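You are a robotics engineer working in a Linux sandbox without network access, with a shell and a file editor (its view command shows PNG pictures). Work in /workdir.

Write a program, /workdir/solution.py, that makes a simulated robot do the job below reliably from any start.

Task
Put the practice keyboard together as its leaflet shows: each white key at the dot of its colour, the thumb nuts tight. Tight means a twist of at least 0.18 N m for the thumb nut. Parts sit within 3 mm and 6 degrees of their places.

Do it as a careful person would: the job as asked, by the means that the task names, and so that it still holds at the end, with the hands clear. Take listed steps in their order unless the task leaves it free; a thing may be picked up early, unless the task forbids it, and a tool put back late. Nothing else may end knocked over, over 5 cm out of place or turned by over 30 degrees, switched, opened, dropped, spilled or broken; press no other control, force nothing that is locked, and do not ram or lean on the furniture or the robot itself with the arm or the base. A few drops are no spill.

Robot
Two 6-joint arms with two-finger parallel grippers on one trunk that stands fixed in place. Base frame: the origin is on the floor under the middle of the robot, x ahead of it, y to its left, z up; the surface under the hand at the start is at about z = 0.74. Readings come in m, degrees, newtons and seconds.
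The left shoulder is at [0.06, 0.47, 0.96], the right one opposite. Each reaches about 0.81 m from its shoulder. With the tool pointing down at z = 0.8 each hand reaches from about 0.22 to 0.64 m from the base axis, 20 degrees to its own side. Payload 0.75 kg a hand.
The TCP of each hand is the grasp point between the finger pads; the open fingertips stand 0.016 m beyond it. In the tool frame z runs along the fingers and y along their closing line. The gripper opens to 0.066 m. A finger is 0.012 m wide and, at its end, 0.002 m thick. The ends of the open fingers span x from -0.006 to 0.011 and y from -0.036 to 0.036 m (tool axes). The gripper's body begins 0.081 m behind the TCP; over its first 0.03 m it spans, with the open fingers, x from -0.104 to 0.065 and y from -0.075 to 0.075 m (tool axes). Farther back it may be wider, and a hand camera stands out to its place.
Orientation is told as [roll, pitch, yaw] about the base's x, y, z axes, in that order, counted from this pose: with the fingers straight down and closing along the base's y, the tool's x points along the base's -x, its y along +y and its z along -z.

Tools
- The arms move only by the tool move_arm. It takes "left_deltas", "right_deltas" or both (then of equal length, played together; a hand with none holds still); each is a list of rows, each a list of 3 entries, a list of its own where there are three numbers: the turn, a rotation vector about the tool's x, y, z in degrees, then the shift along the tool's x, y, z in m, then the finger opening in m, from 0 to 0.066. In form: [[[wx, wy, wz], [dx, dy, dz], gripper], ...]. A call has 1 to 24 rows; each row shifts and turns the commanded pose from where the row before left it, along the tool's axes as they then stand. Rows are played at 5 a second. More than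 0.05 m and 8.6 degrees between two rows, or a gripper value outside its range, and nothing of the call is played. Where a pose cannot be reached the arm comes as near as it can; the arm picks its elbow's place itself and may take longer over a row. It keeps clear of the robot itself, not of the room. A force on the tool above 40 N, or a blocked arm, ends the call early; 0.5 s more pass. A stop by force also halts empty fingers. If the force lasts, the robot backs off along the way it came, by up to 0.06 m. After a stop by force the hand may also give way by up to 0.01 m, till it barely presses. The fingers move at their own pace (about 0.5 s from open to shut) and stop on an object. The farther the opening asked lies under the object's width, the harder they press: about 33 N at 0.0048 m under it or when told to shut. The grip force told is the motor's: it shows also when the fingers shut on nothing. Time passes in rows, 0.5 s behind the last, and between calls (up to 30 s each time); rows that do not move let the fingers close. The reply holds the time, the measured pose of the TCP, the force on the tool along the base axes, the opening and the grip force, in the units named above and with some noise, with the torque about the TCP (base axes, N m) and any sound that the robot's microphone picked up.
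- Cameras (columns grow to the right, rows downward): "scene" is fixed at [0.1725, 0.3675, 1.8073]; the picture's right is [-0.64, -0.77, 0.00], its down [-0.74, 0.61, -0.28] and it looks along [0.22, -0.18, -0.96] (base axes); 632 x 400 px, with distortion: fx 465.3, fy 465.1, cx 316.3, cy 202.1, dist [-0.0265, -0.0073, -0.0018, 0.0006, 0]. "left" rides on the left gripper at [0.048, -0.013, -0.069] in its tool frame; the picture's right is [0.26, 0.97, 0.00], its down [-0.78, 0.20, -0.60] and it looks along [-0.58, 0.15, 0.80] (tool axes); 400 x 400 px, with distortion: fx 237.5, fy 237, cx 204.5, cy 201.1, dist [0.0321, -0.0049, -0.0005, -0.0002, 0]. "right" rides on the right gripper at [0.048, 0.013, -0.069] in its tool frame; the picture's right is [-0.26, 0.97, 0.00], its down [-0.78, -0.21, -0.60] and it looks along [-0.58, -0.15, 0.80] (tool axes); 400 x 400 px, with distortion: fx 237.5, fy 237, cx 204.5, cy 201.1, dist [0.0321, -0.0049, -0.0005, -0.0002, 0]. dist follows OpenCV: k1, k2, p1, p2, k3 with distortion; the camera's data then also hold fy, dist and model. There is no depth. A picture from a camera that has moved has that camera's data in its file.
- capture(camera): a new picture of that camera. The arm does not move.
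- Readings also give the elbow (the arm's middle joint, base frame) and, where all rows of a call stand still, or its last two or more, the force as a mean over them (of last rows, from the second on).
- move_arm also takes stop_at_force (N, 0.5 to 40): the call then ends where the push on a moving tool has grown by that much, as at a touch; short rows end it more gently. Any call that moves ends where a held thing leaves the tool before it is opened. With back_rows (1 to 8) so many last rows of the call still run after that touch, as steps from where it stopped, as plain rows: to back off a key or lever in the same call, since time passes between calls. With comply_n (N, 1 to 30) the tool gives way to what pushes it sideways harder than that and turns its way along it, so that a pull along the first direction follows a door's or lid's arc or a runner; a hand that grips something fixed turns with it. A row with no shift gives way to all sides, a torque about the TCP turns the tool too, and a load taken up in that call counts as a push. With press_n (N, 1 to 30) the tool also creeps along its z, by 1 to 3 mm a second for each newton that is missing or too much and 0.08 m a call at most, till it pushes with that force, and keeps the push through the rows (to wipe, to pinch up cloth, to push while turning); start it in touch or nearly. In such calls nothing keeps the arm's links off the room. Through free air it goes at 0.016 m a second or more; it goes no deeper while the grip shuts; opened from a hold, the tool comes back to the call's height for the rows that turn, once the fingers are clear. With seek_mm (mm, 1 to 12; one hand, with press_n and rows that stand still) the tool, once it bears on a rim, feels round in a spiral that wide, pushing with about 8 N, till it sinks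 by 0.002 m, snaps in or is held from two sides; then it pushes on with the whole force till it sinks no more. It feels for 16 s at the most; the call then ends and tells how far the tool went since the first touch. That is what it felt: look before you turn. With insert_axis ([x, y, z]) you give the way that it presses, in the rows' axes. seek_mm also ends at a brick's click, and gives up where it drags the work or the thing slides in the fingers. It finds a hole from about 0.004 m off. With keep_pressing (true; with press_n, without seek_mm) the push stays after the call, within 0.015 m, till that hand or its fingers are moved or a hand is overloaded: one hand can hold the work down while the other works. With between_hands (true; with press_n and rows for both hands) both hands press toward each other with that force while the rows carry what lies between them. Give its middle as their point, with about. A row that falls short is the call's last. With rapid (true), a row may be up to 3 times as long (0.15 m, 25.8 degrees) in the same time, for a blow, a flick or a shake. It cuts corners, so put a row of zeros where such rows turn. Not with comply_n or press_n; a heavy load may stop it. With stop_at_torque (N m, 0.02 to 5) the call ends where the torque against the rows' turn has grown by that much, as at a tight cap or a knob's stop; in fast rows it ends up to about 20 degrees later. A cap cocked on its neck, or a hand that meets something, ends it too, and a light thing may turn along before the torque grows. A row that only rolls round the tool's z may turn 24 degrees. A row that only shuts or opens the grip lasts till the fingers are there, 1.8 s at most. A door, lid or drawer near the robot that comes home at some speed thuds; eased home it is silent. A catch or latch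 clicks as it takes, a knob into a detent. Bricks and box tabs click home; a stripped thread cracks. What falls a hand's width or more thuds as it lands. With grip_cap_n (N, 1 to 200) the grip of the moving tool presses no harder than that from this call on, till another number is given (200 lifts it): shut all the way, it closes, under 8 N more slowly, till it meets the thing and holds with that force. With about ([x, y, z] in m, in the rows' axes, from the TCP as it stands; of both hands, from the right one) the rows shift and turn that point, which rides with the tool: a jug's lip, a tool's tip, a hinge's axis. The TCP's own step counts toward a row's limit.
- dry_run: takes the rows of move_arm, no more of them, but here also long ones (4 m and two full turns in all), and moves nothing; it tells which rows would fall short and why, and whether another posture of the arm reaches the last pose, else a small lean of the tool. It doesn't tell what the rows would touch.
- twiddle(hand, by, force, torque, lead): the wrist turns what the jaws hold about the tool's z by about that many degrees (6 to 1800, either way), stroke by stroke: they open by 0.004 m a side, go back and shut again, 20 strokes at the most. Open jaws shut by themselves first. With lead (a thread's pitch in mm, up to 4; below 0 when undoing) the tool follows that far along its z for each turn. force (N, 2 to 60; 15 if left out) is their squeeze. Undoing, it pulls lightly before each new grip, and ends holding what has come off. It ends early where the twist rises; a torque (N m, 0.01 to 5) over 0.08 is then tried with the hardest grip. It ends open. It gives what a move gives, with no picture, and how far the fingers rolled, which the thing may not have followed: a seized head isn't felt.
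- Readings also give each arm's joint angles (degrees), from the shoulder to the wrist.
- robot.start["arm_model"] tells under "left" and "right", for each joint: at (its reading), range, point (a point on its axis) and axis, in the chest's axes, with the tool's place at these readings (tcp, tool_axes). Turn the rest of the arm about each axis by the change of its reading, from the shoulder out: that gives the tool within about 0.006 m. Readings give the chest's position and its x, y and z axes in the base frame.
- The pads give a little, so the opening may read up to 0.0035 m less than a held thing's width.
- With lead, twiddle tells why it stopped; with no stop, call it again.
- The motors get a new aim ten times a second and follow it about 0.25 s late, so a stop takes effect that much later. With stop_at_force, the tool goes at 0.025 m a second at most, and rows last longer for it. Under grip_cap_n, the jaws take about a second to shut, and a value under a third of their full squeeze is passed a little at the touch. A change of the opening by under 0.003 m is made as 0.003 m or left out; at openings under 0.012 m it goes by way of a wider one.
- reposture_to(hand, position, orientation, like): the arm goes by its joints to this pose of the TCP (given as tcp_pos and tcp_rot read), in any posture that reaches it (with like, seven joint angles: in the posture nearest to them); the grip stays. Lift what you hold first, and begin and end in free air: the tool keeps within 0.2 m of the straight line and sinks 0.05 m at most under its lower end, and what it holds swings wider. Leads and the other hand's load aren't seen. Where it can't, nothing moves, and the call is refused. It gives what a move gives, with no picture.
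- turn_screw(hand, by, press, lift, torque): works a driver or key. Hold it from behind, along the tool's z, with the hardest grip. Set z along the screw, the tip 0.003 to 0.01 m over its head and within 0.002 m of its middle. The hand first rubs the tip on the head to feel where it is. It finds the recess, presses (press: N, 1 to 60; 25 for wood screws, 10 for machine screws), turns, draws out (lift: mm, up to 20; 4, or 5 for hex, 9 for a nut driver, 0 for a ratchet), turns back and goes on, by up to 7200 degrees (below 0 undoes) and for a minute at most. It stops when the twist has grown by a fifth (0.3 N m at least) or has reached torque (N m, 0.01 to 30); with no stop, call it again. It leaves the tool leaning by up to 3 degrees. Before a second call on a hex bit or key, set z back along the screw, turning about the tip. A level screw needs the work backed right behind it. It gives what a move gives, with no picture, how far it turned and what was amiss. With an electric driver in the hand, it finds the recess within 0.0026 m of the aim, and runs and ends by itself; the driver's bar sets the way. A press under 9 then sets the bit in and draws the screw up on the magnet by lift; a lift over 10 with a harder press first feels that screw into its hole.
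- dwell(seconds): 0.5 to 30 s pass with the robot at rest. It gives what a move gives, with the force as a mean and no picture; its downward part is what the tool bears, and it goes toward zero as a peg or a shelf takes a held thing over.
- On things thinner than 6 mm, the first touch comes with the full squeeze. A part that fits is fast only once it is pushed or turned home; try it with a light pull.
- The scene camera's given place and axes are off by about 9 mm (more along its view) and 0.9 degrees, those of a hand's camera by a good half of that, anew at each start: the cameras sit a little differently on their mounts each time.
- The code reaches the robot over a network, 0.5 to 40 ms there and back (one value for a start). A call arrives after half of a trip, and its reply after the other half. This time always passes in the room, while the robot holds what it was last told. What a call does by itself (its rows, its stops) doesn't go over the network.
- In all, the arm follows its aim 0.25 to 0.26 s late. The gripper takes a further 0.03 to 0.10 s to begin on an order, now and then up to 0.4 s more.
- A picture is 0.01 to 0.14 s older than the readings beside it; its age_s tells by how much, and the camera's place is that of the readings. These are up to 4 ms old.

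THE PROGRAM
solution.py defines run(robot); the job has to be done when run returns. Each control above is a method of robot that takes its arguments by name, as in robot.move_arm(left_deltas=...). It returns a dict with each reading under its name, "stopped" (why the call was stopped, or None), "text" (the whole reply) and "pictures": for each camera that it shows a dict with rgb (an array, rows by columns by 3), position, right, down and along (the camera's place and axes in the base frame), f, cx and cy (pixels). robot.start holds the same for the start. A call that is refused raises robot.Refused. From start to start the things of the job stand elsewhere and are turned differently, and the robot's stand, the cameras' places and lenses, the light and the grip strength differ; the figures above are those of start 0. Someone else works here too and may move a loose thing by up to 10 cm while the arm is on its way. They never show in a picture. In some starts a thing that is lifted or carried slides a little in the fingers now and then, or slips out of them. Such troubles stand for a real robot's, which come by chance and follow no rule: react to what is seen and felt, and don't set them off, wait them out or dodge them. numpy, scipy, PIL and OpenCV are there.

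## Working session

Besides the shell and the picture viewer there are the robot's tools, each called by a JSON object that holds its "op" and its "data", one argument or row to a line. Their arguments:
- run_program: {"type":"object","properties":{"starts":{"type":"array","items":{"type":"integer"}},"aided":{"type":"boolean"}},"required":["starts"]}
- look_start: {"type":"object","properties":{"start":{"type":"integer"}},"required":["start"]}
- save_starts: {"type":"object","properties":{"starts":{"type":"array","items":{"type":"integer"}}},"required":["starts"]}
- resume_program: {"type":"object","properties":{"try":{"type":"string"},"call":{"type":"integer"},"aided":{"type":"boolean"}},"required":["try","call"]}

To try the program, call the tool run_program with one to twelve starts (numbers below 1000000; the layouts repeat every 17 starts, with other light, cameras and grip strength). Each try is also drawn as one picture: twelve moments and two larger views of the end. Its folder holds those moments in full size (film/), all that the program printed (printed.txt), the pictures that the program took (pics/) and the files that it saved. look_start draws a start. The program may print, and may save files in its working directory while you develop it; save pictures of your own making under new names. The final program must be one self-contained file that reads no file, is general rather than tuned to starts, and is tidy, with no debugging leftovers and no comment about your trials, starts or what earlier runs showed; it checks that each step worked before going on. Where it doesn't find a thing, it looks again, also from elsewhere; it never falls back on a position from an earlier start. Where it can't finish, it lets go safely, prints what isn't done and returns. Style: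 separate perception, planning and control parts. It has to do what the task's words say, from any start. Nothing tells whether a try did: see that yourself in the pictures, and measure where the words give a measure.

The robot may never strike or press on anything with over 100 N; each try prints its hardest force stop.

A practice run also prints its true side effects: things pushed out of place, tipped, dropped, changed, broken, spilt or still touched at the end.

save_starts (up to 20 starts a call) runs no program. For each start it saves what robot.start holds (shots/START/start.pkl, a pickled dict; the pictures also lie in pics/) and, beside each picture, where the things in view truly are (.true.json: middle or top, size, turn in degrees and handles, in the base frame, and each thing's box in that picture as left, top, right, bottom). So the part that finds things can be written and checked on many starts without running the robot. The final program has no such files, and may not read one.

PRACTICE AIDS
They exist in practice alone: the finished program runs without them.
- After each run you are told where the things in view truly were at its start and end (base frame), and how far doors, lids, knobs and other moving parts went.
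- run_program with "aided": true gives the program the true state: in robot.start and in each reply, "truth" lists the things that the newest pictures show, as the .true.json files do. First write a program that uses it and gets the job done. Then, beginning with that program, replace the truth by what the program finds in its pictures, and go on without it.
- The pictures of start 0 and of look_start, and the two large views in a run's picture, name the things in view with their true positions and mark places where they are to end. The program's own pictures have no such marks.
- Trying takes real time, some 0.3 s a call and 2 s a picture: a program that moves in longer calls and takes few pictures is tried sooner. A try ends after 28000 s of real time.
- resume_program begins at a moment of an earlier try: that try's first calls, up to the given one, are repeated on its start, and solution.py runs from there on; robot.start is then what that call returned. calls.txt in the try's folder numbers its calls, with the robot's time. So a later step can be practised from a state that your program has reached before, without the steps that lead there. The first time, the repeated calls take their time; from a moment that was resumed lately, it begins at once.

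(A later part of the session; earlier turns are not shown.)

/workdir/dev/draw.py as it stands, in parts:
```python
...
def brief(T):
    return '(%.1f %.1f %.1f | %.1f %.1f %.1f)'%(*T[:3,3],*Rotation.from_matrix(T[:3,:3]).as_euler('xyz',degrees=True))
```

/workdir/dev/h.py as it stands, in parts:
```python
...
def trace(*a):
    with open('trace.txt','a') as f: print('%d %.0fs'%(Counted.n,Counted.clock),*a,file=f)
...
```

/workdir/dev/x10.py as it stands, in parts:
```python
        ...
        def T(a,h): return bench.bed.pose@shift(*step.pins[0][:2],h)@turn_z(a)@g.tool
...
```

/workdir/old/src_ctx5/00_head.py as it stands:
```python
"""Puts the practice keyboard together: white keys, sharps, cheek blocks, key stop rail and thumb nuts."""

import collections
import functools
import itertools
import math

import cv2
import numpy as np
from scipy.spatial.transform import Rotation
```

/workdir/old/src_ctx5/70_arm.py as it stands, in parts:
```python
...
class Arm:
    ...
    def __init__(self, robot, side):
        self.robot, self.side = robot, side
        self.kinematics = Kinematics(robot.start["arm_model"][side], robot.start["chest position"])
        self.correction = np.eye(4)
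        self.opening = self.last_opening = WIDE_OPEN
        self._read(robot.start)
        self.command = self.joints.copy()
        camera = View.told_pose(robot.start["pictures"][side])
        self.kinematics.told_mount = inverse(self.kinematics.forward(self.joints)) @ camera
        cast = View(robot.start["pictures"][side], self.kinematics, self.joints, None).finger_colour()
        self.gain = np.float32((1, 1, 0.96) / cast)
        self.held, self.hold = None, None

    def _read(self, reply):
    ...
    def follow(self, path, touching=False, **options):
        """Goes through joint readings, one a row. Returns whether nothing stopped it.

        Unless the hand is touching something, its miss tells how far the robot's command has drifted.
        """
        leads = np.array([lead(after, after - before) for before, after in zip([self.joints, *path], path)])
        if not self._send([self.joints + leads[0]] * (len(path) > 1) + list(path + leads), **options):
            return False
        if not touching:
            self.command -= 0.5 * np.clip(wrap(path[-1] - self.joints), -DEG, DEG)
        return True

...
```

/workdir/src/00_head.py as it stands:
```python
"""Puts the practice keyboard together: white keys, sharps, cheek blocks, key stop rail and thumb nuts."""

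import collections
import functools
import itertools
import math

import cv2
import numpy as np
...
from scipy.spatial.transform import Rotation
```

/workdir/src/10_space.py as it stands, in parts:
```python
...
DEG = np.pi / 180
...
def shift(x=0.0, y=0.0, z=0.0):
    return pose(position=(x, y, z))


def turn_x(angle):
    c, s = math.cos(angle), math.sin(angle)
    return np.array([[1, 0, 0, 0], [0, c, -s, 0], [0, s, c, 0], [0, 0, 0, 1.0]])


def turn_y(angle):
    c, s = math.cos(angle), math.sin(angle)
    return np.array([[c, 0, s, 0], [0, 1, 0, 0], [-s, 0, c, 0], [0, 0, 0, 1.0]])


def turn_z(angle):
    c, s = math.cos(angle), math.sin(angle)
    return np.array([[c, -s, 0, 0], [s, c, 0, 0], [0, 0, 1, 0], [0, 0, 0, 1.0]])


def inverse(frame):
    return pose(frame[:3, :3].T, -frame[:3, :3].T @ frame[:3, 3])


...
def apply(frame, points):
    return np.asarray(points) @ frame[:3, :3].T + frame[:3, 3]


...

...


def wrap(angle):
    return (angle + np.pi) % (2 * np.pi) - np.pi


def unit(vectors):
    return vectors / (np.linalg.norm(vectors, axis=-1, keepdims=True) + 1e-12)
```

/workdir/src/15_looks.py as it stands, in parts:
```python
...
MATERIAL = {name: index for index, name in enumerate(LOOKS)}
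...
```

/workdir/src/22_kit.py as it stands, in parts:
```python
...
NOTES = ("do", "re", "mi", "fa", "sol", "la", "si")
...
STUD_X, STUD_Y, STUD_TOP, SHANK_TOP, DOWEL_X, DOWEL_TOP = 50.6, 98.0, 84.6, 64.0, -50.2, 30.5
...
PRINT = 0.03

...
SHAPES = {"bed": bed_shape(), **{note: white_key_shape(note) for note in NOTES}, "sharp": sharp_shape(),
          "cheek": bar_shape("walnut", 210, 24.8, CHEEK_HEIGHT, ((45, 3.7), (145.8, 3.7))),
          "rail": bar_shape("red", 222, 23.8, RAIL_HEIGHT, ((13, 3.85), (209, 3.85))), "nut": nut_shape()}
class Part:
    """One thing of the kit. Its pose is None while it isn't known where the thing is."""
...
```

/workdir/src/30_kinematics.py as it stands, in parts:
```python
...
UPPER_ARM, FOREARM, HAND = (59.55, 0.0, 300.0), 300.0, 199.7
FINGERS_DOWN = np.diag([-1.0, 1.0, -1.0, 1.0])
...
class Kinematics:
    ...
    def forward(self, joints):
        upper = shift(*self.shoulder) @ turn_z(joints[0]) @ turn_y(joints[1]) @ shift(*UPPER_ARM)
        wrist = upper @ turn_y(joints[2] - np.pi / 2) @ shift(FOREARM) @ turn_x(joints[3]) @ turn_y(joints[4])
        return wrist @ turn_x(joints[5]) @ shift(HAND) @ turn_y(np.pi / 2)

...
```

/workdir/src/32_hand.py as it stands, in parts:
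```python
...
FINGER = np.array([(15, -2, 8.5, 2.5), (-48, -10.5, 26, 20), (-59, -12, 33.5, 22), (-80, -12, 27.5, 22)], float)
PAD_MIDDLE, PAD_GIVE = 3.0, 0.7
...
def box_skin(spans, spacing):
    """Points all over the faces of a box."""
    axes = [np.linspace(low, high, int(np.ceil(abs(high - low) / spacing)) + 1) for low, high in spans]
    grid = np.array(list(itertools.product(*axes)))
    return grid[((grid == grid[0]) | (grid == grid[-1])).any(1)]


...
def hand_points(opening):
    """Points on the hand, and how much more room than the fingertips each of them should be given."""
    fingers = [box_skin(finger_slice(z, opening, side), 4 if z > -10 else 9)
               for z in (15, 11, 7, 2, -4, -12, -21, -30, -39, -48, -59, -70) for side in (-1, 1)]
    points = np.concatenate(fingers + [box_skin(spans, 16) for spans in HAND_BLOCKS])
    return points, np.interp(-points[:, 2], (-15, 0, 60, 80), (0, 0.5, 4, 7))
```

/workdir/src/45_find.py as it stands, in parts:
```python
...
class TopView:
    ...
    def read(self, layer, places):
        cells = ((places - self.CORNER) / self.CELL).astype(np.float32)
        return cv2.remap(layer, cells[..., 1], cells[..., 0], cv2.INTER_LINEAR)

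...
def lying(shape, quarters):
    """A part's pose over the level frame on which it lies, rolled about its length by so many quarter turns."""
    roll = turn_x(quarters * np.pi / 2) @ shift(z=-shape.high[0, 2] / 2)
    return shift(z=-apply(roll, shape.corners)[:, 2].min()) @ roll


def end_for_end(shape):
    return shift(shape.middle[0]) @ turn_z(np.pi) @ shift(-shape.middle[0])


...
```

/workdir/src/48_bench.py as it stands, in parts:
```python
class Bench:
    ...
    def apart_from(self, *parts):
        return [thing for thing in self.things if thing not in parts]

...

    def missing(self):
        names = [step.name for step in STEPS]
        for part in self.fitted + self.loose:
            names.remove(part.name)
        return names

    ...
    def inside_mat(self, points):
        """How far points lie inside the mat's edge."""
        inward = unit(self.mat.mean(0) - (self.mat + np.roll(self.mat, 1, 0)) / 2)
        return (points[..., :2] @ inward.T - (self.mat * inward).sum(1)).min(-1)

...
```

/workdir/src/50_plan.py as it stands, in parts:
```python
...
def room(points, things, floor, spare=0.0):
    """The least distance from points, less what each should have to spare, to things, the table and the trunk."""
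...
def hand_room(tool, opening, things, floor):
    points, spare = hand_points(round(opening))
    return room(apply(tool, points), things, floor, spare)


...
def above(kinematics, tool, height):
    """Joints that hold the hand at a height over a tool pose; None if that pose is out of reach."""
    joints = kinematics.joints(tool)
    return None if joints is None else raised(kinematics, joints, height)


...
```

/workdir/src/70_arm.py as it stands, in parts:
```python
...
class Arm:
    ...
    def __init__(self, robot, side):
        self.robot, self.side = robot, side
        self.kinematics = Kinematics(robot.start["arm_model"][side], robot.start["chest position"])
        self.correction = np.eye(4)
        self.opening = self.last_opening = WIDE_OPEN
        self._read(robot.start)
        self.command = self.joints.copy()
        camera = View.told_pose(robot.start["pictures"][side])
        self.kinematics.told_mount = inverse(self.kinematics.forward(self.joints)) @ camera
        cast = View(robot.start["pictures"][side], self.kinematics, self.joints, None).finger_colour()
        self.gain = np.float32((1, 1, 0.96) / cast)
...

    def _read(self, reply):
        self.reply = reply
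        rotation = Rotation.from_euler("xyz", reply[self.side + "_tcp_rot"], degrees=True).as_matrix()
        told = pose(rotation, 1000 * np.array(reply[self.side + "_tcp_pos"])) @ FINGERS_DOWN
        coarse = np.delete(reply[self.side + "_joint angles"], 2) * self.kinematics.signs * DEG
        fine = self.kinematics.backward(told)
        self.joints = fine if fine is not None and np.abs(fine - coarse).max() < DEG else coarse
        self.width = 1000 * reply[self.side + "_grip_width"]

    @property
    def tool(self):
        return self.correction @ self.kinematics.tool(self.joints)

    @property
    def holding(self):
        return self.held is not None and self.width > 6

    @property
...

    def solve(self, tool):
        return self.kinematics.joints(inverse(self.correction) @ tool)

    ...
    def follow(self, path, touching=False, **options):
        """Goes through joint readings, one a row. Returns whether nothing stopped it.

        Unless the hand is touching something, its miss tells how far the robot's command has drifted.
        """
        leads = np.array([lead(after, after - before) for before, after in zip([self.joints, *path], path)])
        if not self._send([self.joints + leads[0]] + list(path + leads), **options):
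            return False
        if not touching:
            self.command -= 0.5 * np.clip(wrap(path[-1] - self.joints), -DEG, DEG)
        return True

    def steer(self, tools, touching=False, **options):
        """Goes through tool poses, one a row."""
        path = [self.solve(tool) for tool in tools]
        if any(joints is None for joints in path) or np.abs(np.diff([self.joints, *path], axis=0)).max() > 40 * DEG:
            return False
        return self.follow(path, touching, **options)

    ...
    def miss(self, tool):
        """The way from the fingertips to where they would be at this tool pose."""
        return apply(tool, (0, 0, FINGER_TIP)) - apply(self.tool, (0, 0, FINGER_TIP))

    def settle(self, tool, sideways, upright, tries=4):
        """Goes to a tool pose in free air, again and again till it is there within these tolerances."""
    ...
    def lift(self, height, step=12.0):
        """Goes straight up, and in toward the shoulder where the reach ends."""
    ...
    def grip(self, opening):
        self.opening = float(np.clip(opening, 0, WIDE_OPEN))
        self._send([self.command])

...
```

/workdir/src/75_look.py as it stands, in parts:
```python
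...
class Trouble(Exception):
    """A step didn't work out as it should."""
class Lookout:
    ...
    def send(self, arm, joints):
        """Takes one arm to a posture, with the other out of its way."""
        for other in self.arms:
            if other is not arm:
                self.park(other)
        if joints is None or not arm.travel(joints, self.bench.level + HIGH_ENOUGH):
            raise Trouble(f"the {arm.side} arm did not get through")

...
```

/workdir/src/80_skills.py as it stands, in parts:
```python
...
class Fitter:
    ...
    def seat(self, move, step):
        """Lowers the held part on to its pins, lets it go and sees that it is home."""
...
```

```bash
cd /workdir
cp -r src old/src_ctx5
cat > src/55_grasp.py <<'EOF'


# ======================================================================
# Planning: grasps, and which hand takes a part where
# ======================================================================

# The tool's pose in the part's frame, the width between the pads, and what speaks against it in the air and at a seat.
Grasp = collections.namedtuple("Grasp", "tool width strain awkwardness")
# One arm takes a part, seen as lying at `start`, and brings it to `goal`, which is its seat if `final`.
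Move = collections.namedtuple("Move", "cost arm part grasp start goal final")
# One arm turns a nut on its stud clockwise, from a first angle to a last.
Stroke = collections.namedtuple("Stroke", "cost arm grasp first last")
LEANS = (-30, -15, 0, 12, 24, 35)
MEETING_POINT = (400, 0, 930)


def tool_at(x, tip, lean, turn):
    """The tool with its fingertips' lowest corner at height `tip`, its wrist leaning by `lean` degrees toward -x."""
    tip += 5 * abs(math.sin(lean * DEG))
    return shift(x, 0, tip) @ turn_y(-lean * DEG) @ turn_z(turn) @ FINGERS_DOWN @ shift(-PAD_MIDDLE, 0, -FINGER[0, 0])


def nut_grasps():
    return [Grasp(shift(z=9.5) @ turn_y(-lean * DEG) @ turn_z(np.pi) @ FINGERS_DOWN @ shift(-PAD_MIDDLE, 0, -9),
                  26, 0.0, abs(lean) / 20 + (lean < 0)) for lean in (0, 10, 18, 26, 35, 43, -18, -30)]


def upright_grasps(name):
    """Those are cheap that lie near the part's middle and let the camera see a hole."""
    shape = SHAPES[name]
    holes = ((shape.low + shape.high) / 2)[shape.material == MATERIAL["hole"], 0]
    places, width, tip = {"sharp": ((15, 36, 99, 145), 12.5, 9), "cheek": ((70, 88, 108, 130, 140, 161), 24.8, 25),
                          "rail": ((55, 75, 111, 147, 167), 23.8, 4)}.get(name, ((62, 82, 132, 145, 190), 13, 8))
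    found = []
    for x, lean, side in itertools.product(places, LEANS, (1, -1)):
        ahead = side * (holes[name == "cheek":] - x) * math.cos(lean * DEG)
        awkwardness = 3 * (not ((ahead > 12) & (ahead < 44)).any()) + (side * lean - 20) ** 2 / 2500
        # A cheek that is pushed down far from its stud cocks on it.
        awkwardness += (name == "cheek") * max(0.0, abs(x - holes[1]) - 16) / 3
        found.append(Grasp(tool_at(x, tip, lean, np.pi * (side > 0)), width, ((x - shape.middle[0]) / 60) ** 2, awkwardness))
    return found


def toppled_grasps(name, quarters):
    shape = SHAPES[name]
    rest, body = lying(shape, quarters), shape.high[0] - shape.low[0]
    width = body[2] if quarters % 2 else 13 if name in NOTES else body[1]
    tip = apply(rest, (0, 0, body[2] / 2))[2] - 3.5
    return [Grasp(inverse(rest) @ tool_at(shape.middle[0] + x, tip, lean, turn), width, ((x - 12) / 40) ** 2 + abs(lean) / 40, 0.0)
            for x, lean, turn in itertools.product((-15, 10, 35, 60), (-25, 0, 25), (0, np.pi))]


@functools.lru_cache(maxsize=None)
def grasps(name, quarters=0):
    """The ways to hold a part from above, when it is rolled about its length by so many quarter turns."""
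    if name == "nut":
        return nut_grasps()
    return toppled_grasps(name, quarters) if quarters else upright_grasps(name)


def symmetries(name):
    """The turns that leave a part as it was."""
    if name == "nut":
        return [turn_z(angle * DEG) for angle in range(0, 360, 15)]
    return [np.eye(4)] + [end_for_end(SHAPES[name])] * (name == "rail")


def stretch(kinematics, tool, rise):
    """What speaks against a tool pose near the end of an arm's reach; infinite where it can't work there."""
    if any(kinematics.joints(shift(z=height) @ tool, margin) is None for height, margin in ((0, 2.5), (rise, 0.5))):
        return np.inf
    span = np.linalg.norm(apply(tool, (0, 0, -HAND)) - kinematics.shoulder)
    return (max(0.0, span - 555) / 25) ** 2 + span / 1000


class Access:
    """What speaks against each of some grasps for one arm, and at which of a part's like poses it is best made."""

    def __init__(self, arm, options, places, things, floor, gap, rise=45.0):
        costs = np.zeros((len(places), len(options)))
        for (row, (place, penalty)), (column, grasp) in itertools.product(enumerate(places), enumerate(options)):
            cost = penalty + arm.mishaps[id(grasp)] / 2 + stretch(arm.kinematics, place @ grasp.tool, rise)
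            if cost < np.inf:
                clear = hand_room(place @ grasp.tool, grasp.width + 2 * gap, things, floor)
                cost += np.inf if clear < -0.5 else max(0.0, 3 - clear) / 3
            costs[row, column] = cost
        self.arm, self.options = arm, options
        self.costs, self.places = costs.min(0), [places[row][0] for row in costs.argmin(0)]


def resting_access(arm, bench, part, place, rolls=(0,)):
    """Access to a part that lies at a place. With rolls, the fingers may come at it so many degrees askew."""
    middle, quarters = shift(*part.shape.middle), quarter_turns(place)
    places = [(place @ turn @ middle @ turn_x(roll * DEG) @ inverse(middle), abs(roll) / 8)
              for turn in symmetries(part.name)[:1 if quarters else None] for roll in rolls]
    floor = bench.floor(apply(place, part.shape.middle))
    return Access(arm, grasps(part.name, quarters), places, bench.apart_from(part), floor, 3)


def picking_accesses(arms, bench, parts):
    """The arms' accesses to those of some loose parts that they can take, askew only if need be; the easiest first."""
    for rolls in ((0,), (-7, 7, -14, 14, -21, 21, -28, 28)):
        found = [(part, resting_access(arm, bench, part, part.pose, rolls)) for part in parts for arm in arms]
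        found = [(part, access) for part, access in found if access.costs.min() < np.inf]
        if found:
            return sorted(found, key=lambda entry: (entry[1].costs + [grasp.strain for grasp in entry[1].options]).min())
    return []


def seat_access(arm, bench, step):
    """Fingers have to stay above the white keys, so a part may have to be let go a little over its seat."""
    drop = {"cheek": 5.5, "rail": 0.0, "nut": THREAD_LENGTH}.get(step.name, 11.5)
    rise = step.pins[0][2] - step.seat[2, 3] - drop + 15
    places = [(bench.bed.pose @ shift(z=drop) @ step.seat @ turn, 0) for turn in symmetries(step.name)]
    things = [thing for thing in bench.things if thing.name != step.name or thing in bench.fitted]
    return Access(arm, grasps(step.name, 0), places, things, bench.level, 2, rise)


def best_move(part, start, goal, final=False):
    """The cheapest grasp that suits two accesses of one arm."""
    costs = start.costs + goal.costs + [grasp.strain + final * grasp.awkwardness for grasp in start.options]
    best = costs.argmin()
    return Move(costs[best], start.arm, part, start.options[best], start.places[best], goal.places[best], final)


def cheapest(options):
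    return min((option for option in options if option.cost < np.inf), key=lambda option: option.cost, default=None)


def free_places(bench, part, arms):
    """Yields poses on the mat at which a part would lie clear of everything else, first those near all these arms."""
    along = unit(bench.mat[1] - bench.mat[0])
    grid = box_skin([*zip(bench.mat.min(0), bench.mat.max(0)), (bench.level, bench.level)], 10)
    distance = np.max([np.linalg.norm((grid - arm.kinematics.shoulder)[:, :2], axis=1) for arm in arms], 0)
    grid, distance = grid[distance < 750], distance[distance < 750]
    middle = part.shape.middle * (1, 1, 0)
    outline = box_skin([*part.shape.bounds.T[:2], (4, 4)], 14) - middle
    options = []
    for angle in math.atan2(along[1], along[0]) + np.arange(1 if part.kind == "nut" else 8) * np.pi / 4:
        points = grid[:, None] + apply(turn_z(angle), outline)
        clear = bench.inside_mat(points).min(1) + 4
        for thing in bench.apart_from(part):
            beyond = np.abs(apply(inverse(thing.pose), points) - thing.shape.middle) - thing.shape.size / 2
            clear = np.minimum(clear, np.linalg.norm(np.maximum(beyond, 0), axis=2).min(1))
        costs = np.maximum(distance, 500) / 30 - np.minimum(clear, 30) / 8
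        options += [(costs[k], shift(*grid[k]) @ turn_z(angle)) for k in np.flatnonzero(clear > 11)]
    frames = np.array([frame for _, frame in sorted(options, key=lambda option: option[0])])
    for _ in range(120):
        if len(frames):
            yield frames[0] @ shift(*-middle)
            frames = frames[np.abs((frames - frames[0])[:, :2] * (99, 99, 0, 1)).max((1, 2)) > 25]


def best_of_first(moves, count):
    return cheapest(itertools.islice((move for move in moves if move.cost < np.inf), count))


def setting_down(bench, part, start, quarters=0):
    """The move that lays a part down at any free place; None if there is none."""
    rests = (Access(start.arm, start.options, [(place @ lying(part.shape, quarters) @ turn, 0) for turn in symmetries(part.name)[::2]],
                    bench.apart_from(part), bench.level, 3) for place in free_places(bench, part, [start.arm]))
    return best_of_first((best_move(part, start, rest) for rest in rests), 4)


def relays(bench, part, start, seats):
    """Yields moves that lay a part down where one of the arms can take it on to its seat."""
    for place in free_places(bench, part, [seat.arm for seat in seats]):
        rests = {seat.arm: resting_access(seat.arm, bench, part, place) for seat in seats}
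        move = best_move(part, start, rests[start.arm])
        yield move._replace(cost=move.cost + min(best_move(part, rests[seat.arm], seat, True).cost for seat in seats) + 1)


def fitting_move(arms, bench, step):
    """The move that brings a part to the step's seat, or else to a place from which one can. None if there is none."""
    seats = [seat_access(arm, bench, step) for arm in arms]
    starts = picking_accesses(arms, bench, [part for part in bench.named(step.name) if not quarter_turns(part.pose)])
    moves = [best_move(part, start, seat, True) for part, start in starts for seat in seats if seat.arm is start.arm]
    if starts and min(move.cost for move in moves) > 5 and min(seat.costs.min() for seat in seats) < np.inf:
        moves += filter(None, [best_of_first(relays(bench, *starts[0], seats), 8)])
    return cheapest(moves)


def hands_apart(one, other):
    """The least distance between two hands that hold one part, with their fingers a little open."""
    points = [apply(grasp.tool, hand_points(round(grasp.width + 20))[0]) for grasp in (one, other)]
    return KDTree(points[0]).query(points[1])[0].min()


def righting_moves(arms, bench, step):
    """Two moves that roll a toppled part by a quarter turn, as one hand takes it over from the other; or None."""
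    toppled = [part for part in bench.named(step.name) if quarter_turns(part.pose)]
    for part, start in picking_accesses(arms, bench, toppled):
        taker, now = arms[start.arm is arms[0]], quarter_turns(part.pose)
        then = now - np.sign(now)
        facing = np.pi * (now * start.arm.kinematics.shoulder[1] < 0)
        meeting = shift(*MEETING_POINT) @ turn_z(facing) @ turn_x((now + then) * np.pi / 4) @ shift(*-part.shape.middle)
        offer = best_move(part, start, Access(start.arm, start.options, [(meeting, 0)], [], 0, 0))
        options = [grasp for grasp in grasps(part.name, then) if hands_apart(offer.grasp, grasp) > 22]
        onward = options and setting_down(bench, part, Access(taker, options, [(meeting, 0)], [], 0, 0), then)
        if offer.cost < np.inf and onward:
            return offer, onward
    return None


def clearing_move(arms, bench, step):
    """The move that takes away the loose part nearest to the step's part or to its seat; None if there is none."""
    wanted = bench.named(step.name) + [Part(step.name, bench.bed.pose @ step.seat)]
    gaps = {part: room(apply(part.pose, part.shape.edge_point[::8]), wanted, 0) for part in bench.loose if part not in wanted}
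    for other in sorted((part for part in gaps if gaps[part] < 16), key=gaps.get):
        moves = [setting_down(bench, part, start, quarter_turns(part.pose)) for part, start in picking_accesses(arms, bench, [other])]
        if any(moves):
            return cheapest(filter(None, moves))
    return None


def strokes(arm, bench, step, grasp):
    """Yields the strokes of up to half a turn that an arm can give a nut on its stud with one grasp."""
    things, run = [thing for thing in bench.things if thing.kind != "nut"], []
    for angle in np.arange(552, 0, -8) * DEG:
        tool = bench.bed.pose @ step.seat @ turn_z(angle) @ grasp.tool
        joints, cost = arm.kinematics.joints(tool), stretch(arm.kinematics, tool, 28)
        if cost == np.inf or hand_room(tool, grasp.width + 14, things, bench.level) < 0 or joints[4] < 22 * DEG:
            run = []
            continue
        run = (run[-23:] if run and np.abs(joints - run[-1][1]).max() < 20 * DEG else []) + [(angle, joints, cost)]
        if len(run) > 5:
            yield Stroke(60 / len(run) + np.mean([entry[2] for entry in run]) / 2 + grasp.awkwardness, arm, grasp, run[0][0], angle)


def best_stroke(arms, bench, step):
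    return cheapest(stroke for arm in arms for grasp in grasps("nut", 0) for stroke in strokes(arm, bench, step, grasp))
EOF
python3 - <<'EOF'
def sub(f,a,b):
    s=open(f).read();assert a in s,(f,a);open(f,'w').write(s.replace(a,b,1))
sub('src/00_head.py','from scipy.spatial.transform','from scipy.spatial import KDTree\nfrom scipy.spatial.transform')
sub('src/10_space.py','def wrap(angle)','''def quarter_turns(frame):
    """How far a frame is rolled about its x axis, in quarter turns from -1 to 2."""
    return (round(math.atan2(frame[2, 1], frame[2, 2]) / (np.pi / 2)) + 1) % 4 - 1


def wrap(angle)''')
sub('src/22_kit.py','PRINT = 0.03','THREAD_LENGTH, THREAD_PITCH = 6.0, 1.0\nPRINT = 0.03')
sub('src/48_bench.py','    def missing(self)','''    def named(self, name):
        return [part for part in self.loose if part.name == name]

    def missing(self)''')
sub('src/70_arm.py','''        self.held, self.hold = None, None
''','''        self.held, self.hold, self.grasp = None, None, None
        self.mishaps = collections.Counter()
''')
sub('src/70_arm.py','[self.joints + leads[0]] * (len(path) > 1) + list','[self.joints + leads[0]] + list')
sub('src/70_arm.py','''    def solve(self, tool)''','''    @property
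    def twist(self):
        """The torque in N m against a clockwise roll of the hand, with the wrist's own friction."""
        return -np.dot(self.reply[self.side + "_wrist_torque"], self.kinematics.forward(self.joints)[:3, 2])

    def solve(self, tool)''')
EOF
cat > src/85_screw.py <<'EOF'


class Screwing:
    """Runs a thumb nut down its stud stroke by stroke, and tightens it."""

    # Readings of the twist in N m. They hold about 0.08 of the wrist's own friction.
    FIRM, TIGHT = 0.2, 0.29

    def __init__(self, lookout, nut, step):
        self.lookout, self.bench, self.nut, self.step = lookout, lookout.bench, nut, step
        self.plan = best_stroke(lookout.arms, self.bench, step)
        if not self.plan:
            raise Trouble("no hand can turn the nut")
        self.arm, self.angle = self.plan.arm, self.plan.first
        trace("SCREW", self.arm.side, brief(self.plan.grasp.tool), round(self.plan.first / DEG), round(self.plan.last / DEG))

    @property
    def gap(self):
        """How high the nut was last seen over the rail."""
        return (inverse(self.bench.bed.pose @ self.step.seat) @ self.nut.pose)[2, 3]

    def at(self, angle, lift=0.0):
        return self.bench.bed.pose @ self.step.seat @ shift(z=self.gap + lift) @ turn_z(angle) @ self.plan.grasp.tool

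    def turn(self, by, gripping=True):
        """Takes the hand round the stud, clockwise. Returns the twist against it at the end."""
        angles = np.linspace(self.angle, self.angle - by, int(abs(by) / (8.1 * DEG)) + 2)[1:]
        self.angle -= by
        if not self.arm.steer([self.at(angle, -0.7 * gripping) for angle in angles], gripping):
            raise Trouble("the hand does not get round the nut")
        trace("  turn", round(by / DEG), round(self.arm.twist, 2), self.arm.reply[self.arm.side + "_wrist_torque"], round(self.arm.width, 1), self.arm.miss(self.at(self.angle)).round(1))
        return self.arm.twist / -self.plan.grasp.tool[2, 2]

    def stroke(self):
        """Grips the nut and turns it, in short steps when it is nearly down. Returns the twist at which it held firm, or 0."""
        arm, end = self.arm, self.plan.last + 12 * DEG
        arm.grip(0)
        width, surely_free = arm.width, self.angle - 2 * np.pi * (self.gap - 0.8) / THREAD_PITCH
        if abs(width - self.plan.grasp.width) > 4.5:
            raise Trouble("the fingers did not close on the nut")
        while self.angle > end + DEG:
            twist = self.turn(min(np.clip(self.angle - surely_free, 14 * DEG, 64 * DEG), self.angle - end))
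            if abs(arm.width - width) > 1:
                return twist * (twist > self.FIRM)
            if twist > self.FIRM:
                return np.mean(sorted([twist] + [self.turn(4 * DEG) for _ in range(3)])[2:])
        return 0.0

    def tighten(self):
        """Returns once the nut is down and has held firm against three grips in a row."""
        arm, held = self.arm, 0
        arm.opening = self.plan.grasp.width + 14
        self.lookout.send(arm, above(arm.kinematics, self.at(self.angle), 28))
        self.lookout.sight_nut(arm, self.nut, self.step)
        for _ in range(90):
            if np.linalg.norm(arm.miss(self.at(self.angle))) > 1.7 and not arm.settle(self.at(self.angle), 1.5, 1.7):
                raise Trouble("the fingers do not get down to the nut")
            twist = self.stroke()
            held = held + 1 if twist > self.TIGHT else 0
            arm.opening = self.plan.grasp.width + 14
            self.turn(self.angle - self.plan.first, gripping=False)
            self.lookout.sight_nut(arm, self.nut, self.step)
            trace("stroke", round(twist, 2), "gap", round(self.gap, 2))
            if held >= 3 and self.gap < 1.2:
                arm.lift(40)
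                return
            if held >= 6:
                break
        raise Trouble("the nut does not go down tight")
EOF
```

```text
(no output)
```

```bash
cd /workdir; ls -la src; cat dev/p1.py dev/s1.py
```

```text
total 148
drwxr-xr-x  2 agent agent  4096 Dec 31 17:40 .
drwxr-xr-x 10 agent agent  4096 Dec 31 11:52 ..
-rw-r--r--  1 agent agent   283 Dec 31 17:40 00_head.py
-rw-r--r--  1 agent agent  2125 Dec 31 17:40 10_space.py
-rw-r--r--  1 agent agent  1542 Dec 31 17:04 15_looks.py
-rw-r--r--  1 agent agent  4773 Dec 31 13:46 20_shapes.py
-rw-r--r--  1 agent agent  5058 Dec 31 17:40 22_kit.py
-rw-r--r--  1 agent agent  3540 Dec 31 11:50 30_kinematics.py
-rw-r--r--  1 agent agent  1533 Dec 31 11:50 32_hand.py
-rw-r--r--  1 agent agent 17528 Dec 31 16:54 40_fit.py
-rw-r--r--  1 agent agent 14583 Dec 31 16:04 45_find.py
-rw-r--r--  1 agent agent  2414 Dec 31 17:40 48_bench.py
-rw-r--r--  1 agent agent  5421 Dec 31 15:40 50_plan.py
-rw-r--r--  1 agent agent 13144 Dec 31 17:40 55_grasp.py
-rw-r--r--  1 agent agent  8214 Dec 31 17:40 70_arm.py
-rw-r--r--  1 agent agent 10348 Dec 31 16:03 75_look.py
-rw-r--r--  1 agent agent 10034 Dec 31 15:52 80_skills.py
-rw-r--r--  1 agent agent  3597 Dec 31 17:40 85_screw.py
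# offline planning test on the truth of all layouts
exec(open('/workdir/dev/lib.py').read())
def world(s):
    S=pickle.load(open(f'/workdir/shots/{s}/start.pkl','rb'))
    class R: start=S
    arms=[Arm(R,'left'),Arm(R,'right')];b=Bench()
    for t in truth(s):
        n=[w for w in t['name'].split() if w in SHAPES]
        if not n: continue
        p=Part(n[0]);c=np.array(t['centre'])*1000
        p.pose=shift(c[0],c[1],749)@turn_z((t['yaw']+90*(p.name!='rail'))*DEG)@shift(*-p.shape.middle*(1,1,0))
        if p.name=='bed': b.bed=p
        else: b.loose.append(p)
    return arms,b
if __name__=='__main__':
  D=pickle.load(open('/workdir/runs/008_start0/state_65.pkl','rb'));M0=apply(inverse(D['bed']),np.c_[D['mat'],np.zeros(4)]);N0=[(n,inverse(D['bed'])@p) for n,p in D['loose']]
  for s in map(int,sys.argv[1:]) if sys.argv[1:] else range(17):
    arms,b=world(s);B=b.bed.pose@shift(90*(s==7));b.mat=apply(B,M0)[:,:2]
    for n,p in N0[::-1]:
        for dy in(0,-45):
          if n in b.missing() and not any(overlap(Part(n,B@shift(y=dy)@p),o) for o in b.things): b.loose.append(Part(n,B@shift(y=dy)@p));break
    out=[];t0=time.time()
    for step in STEPS:
        txt=''
        for k in range(3):
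            m=next_move(arms,b,step)
            if m is None:
                txt+='FAIL';p=next((p for p in b.loose if p.name==step.name),None)
            else:
                p=m.part;p.pose=m.goal;g=m.grasp.tool
                txt+=m.arm.side[0].upper()+('%.0f/%.0f%s:%.1f'%(apply(g,(3,0,15))[0],np.degrees(np.arcsin(g[0,2])),'r' if g[0,0]>0 else 'f',m.cost) if m.final and (m.cost>3.5 or step.name in('nut','rail')) else '')
            if m is None or m.final: break
        if p: b.loose.remove(p);p.pose=b.bed.pose@step.seat;b.fitted.append(p)
        out.append(step.name[:2]+'='+txt)
    print(s,' '.join(out),'%.0fs'%(time.time()-t0),flush=True)
from lib import *
for s in map(int,sys.argv[1:]):
    A,V=survey_data(f'006_start{s}');t0=time.time();bed=None;locked=[]
    for a in A.values():
        U=[v for v in V if v.side==a.side][::-1]
        for v in sorted(U,key=lambda v:v.pose[2,2]+(v.tag!='cal')):
            b=find_bed(v,749)
            if b:
                bed=bed or b;v.pose=bed.pose@inverse(b.pose)@v.pose;locked.append(v);U.remove(v);break
        mine=locked[-1:];calibrate(locked,[bed])
        while U:
            v=min(U,key=lambda v:min(np.abs(v.joints-u.joints).sum() for u in mine));U.remove(v);v.pose=v.kinematics.camera(v.joints)
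            if lock(v,[bed],10 if len(mine)<3 else 5,4): mine.append(v);locked.append(v);len(mine)<5 and calibrate(locked,[bed])
        calibrate(locked,[bed]);a.gain/=colour_excess(mine,bed);a.gain/=colour_excess(mine,bed);print(s,a.side,len(mine),a.gain)
    for v in V:
        if v not in locked: v.pose=v.kinematics.camera(v.joints)
        v.hide_fingers(66,9)
    t1=time.time()
    B=Bench();B.bed=bed;B.outline_mat(V);print('mat',B.mat.round().ravel());find_parts(V,B);Lookout(list(A.values()),B)._refine(V);find_parts(V,B);P=B.loose;compare([bed]+P,s)
    print('slack',np.std([slack(v).moved/[1,1,1,DEG,DEG,DEG] for v in locked],0),'time',round(t1-t0,1),round(time.time()-t1,1))
    pickle.dump(([a.gain for a in A.values()],A['left'].kinematics.errors,A['right'].kinematics.errors,[(v.pose,v in locked) for v in V],[(p.name,p.pose) for p in [bed]+P]),open(f'/tmp/s1_{s}.pkl','wb'))
```

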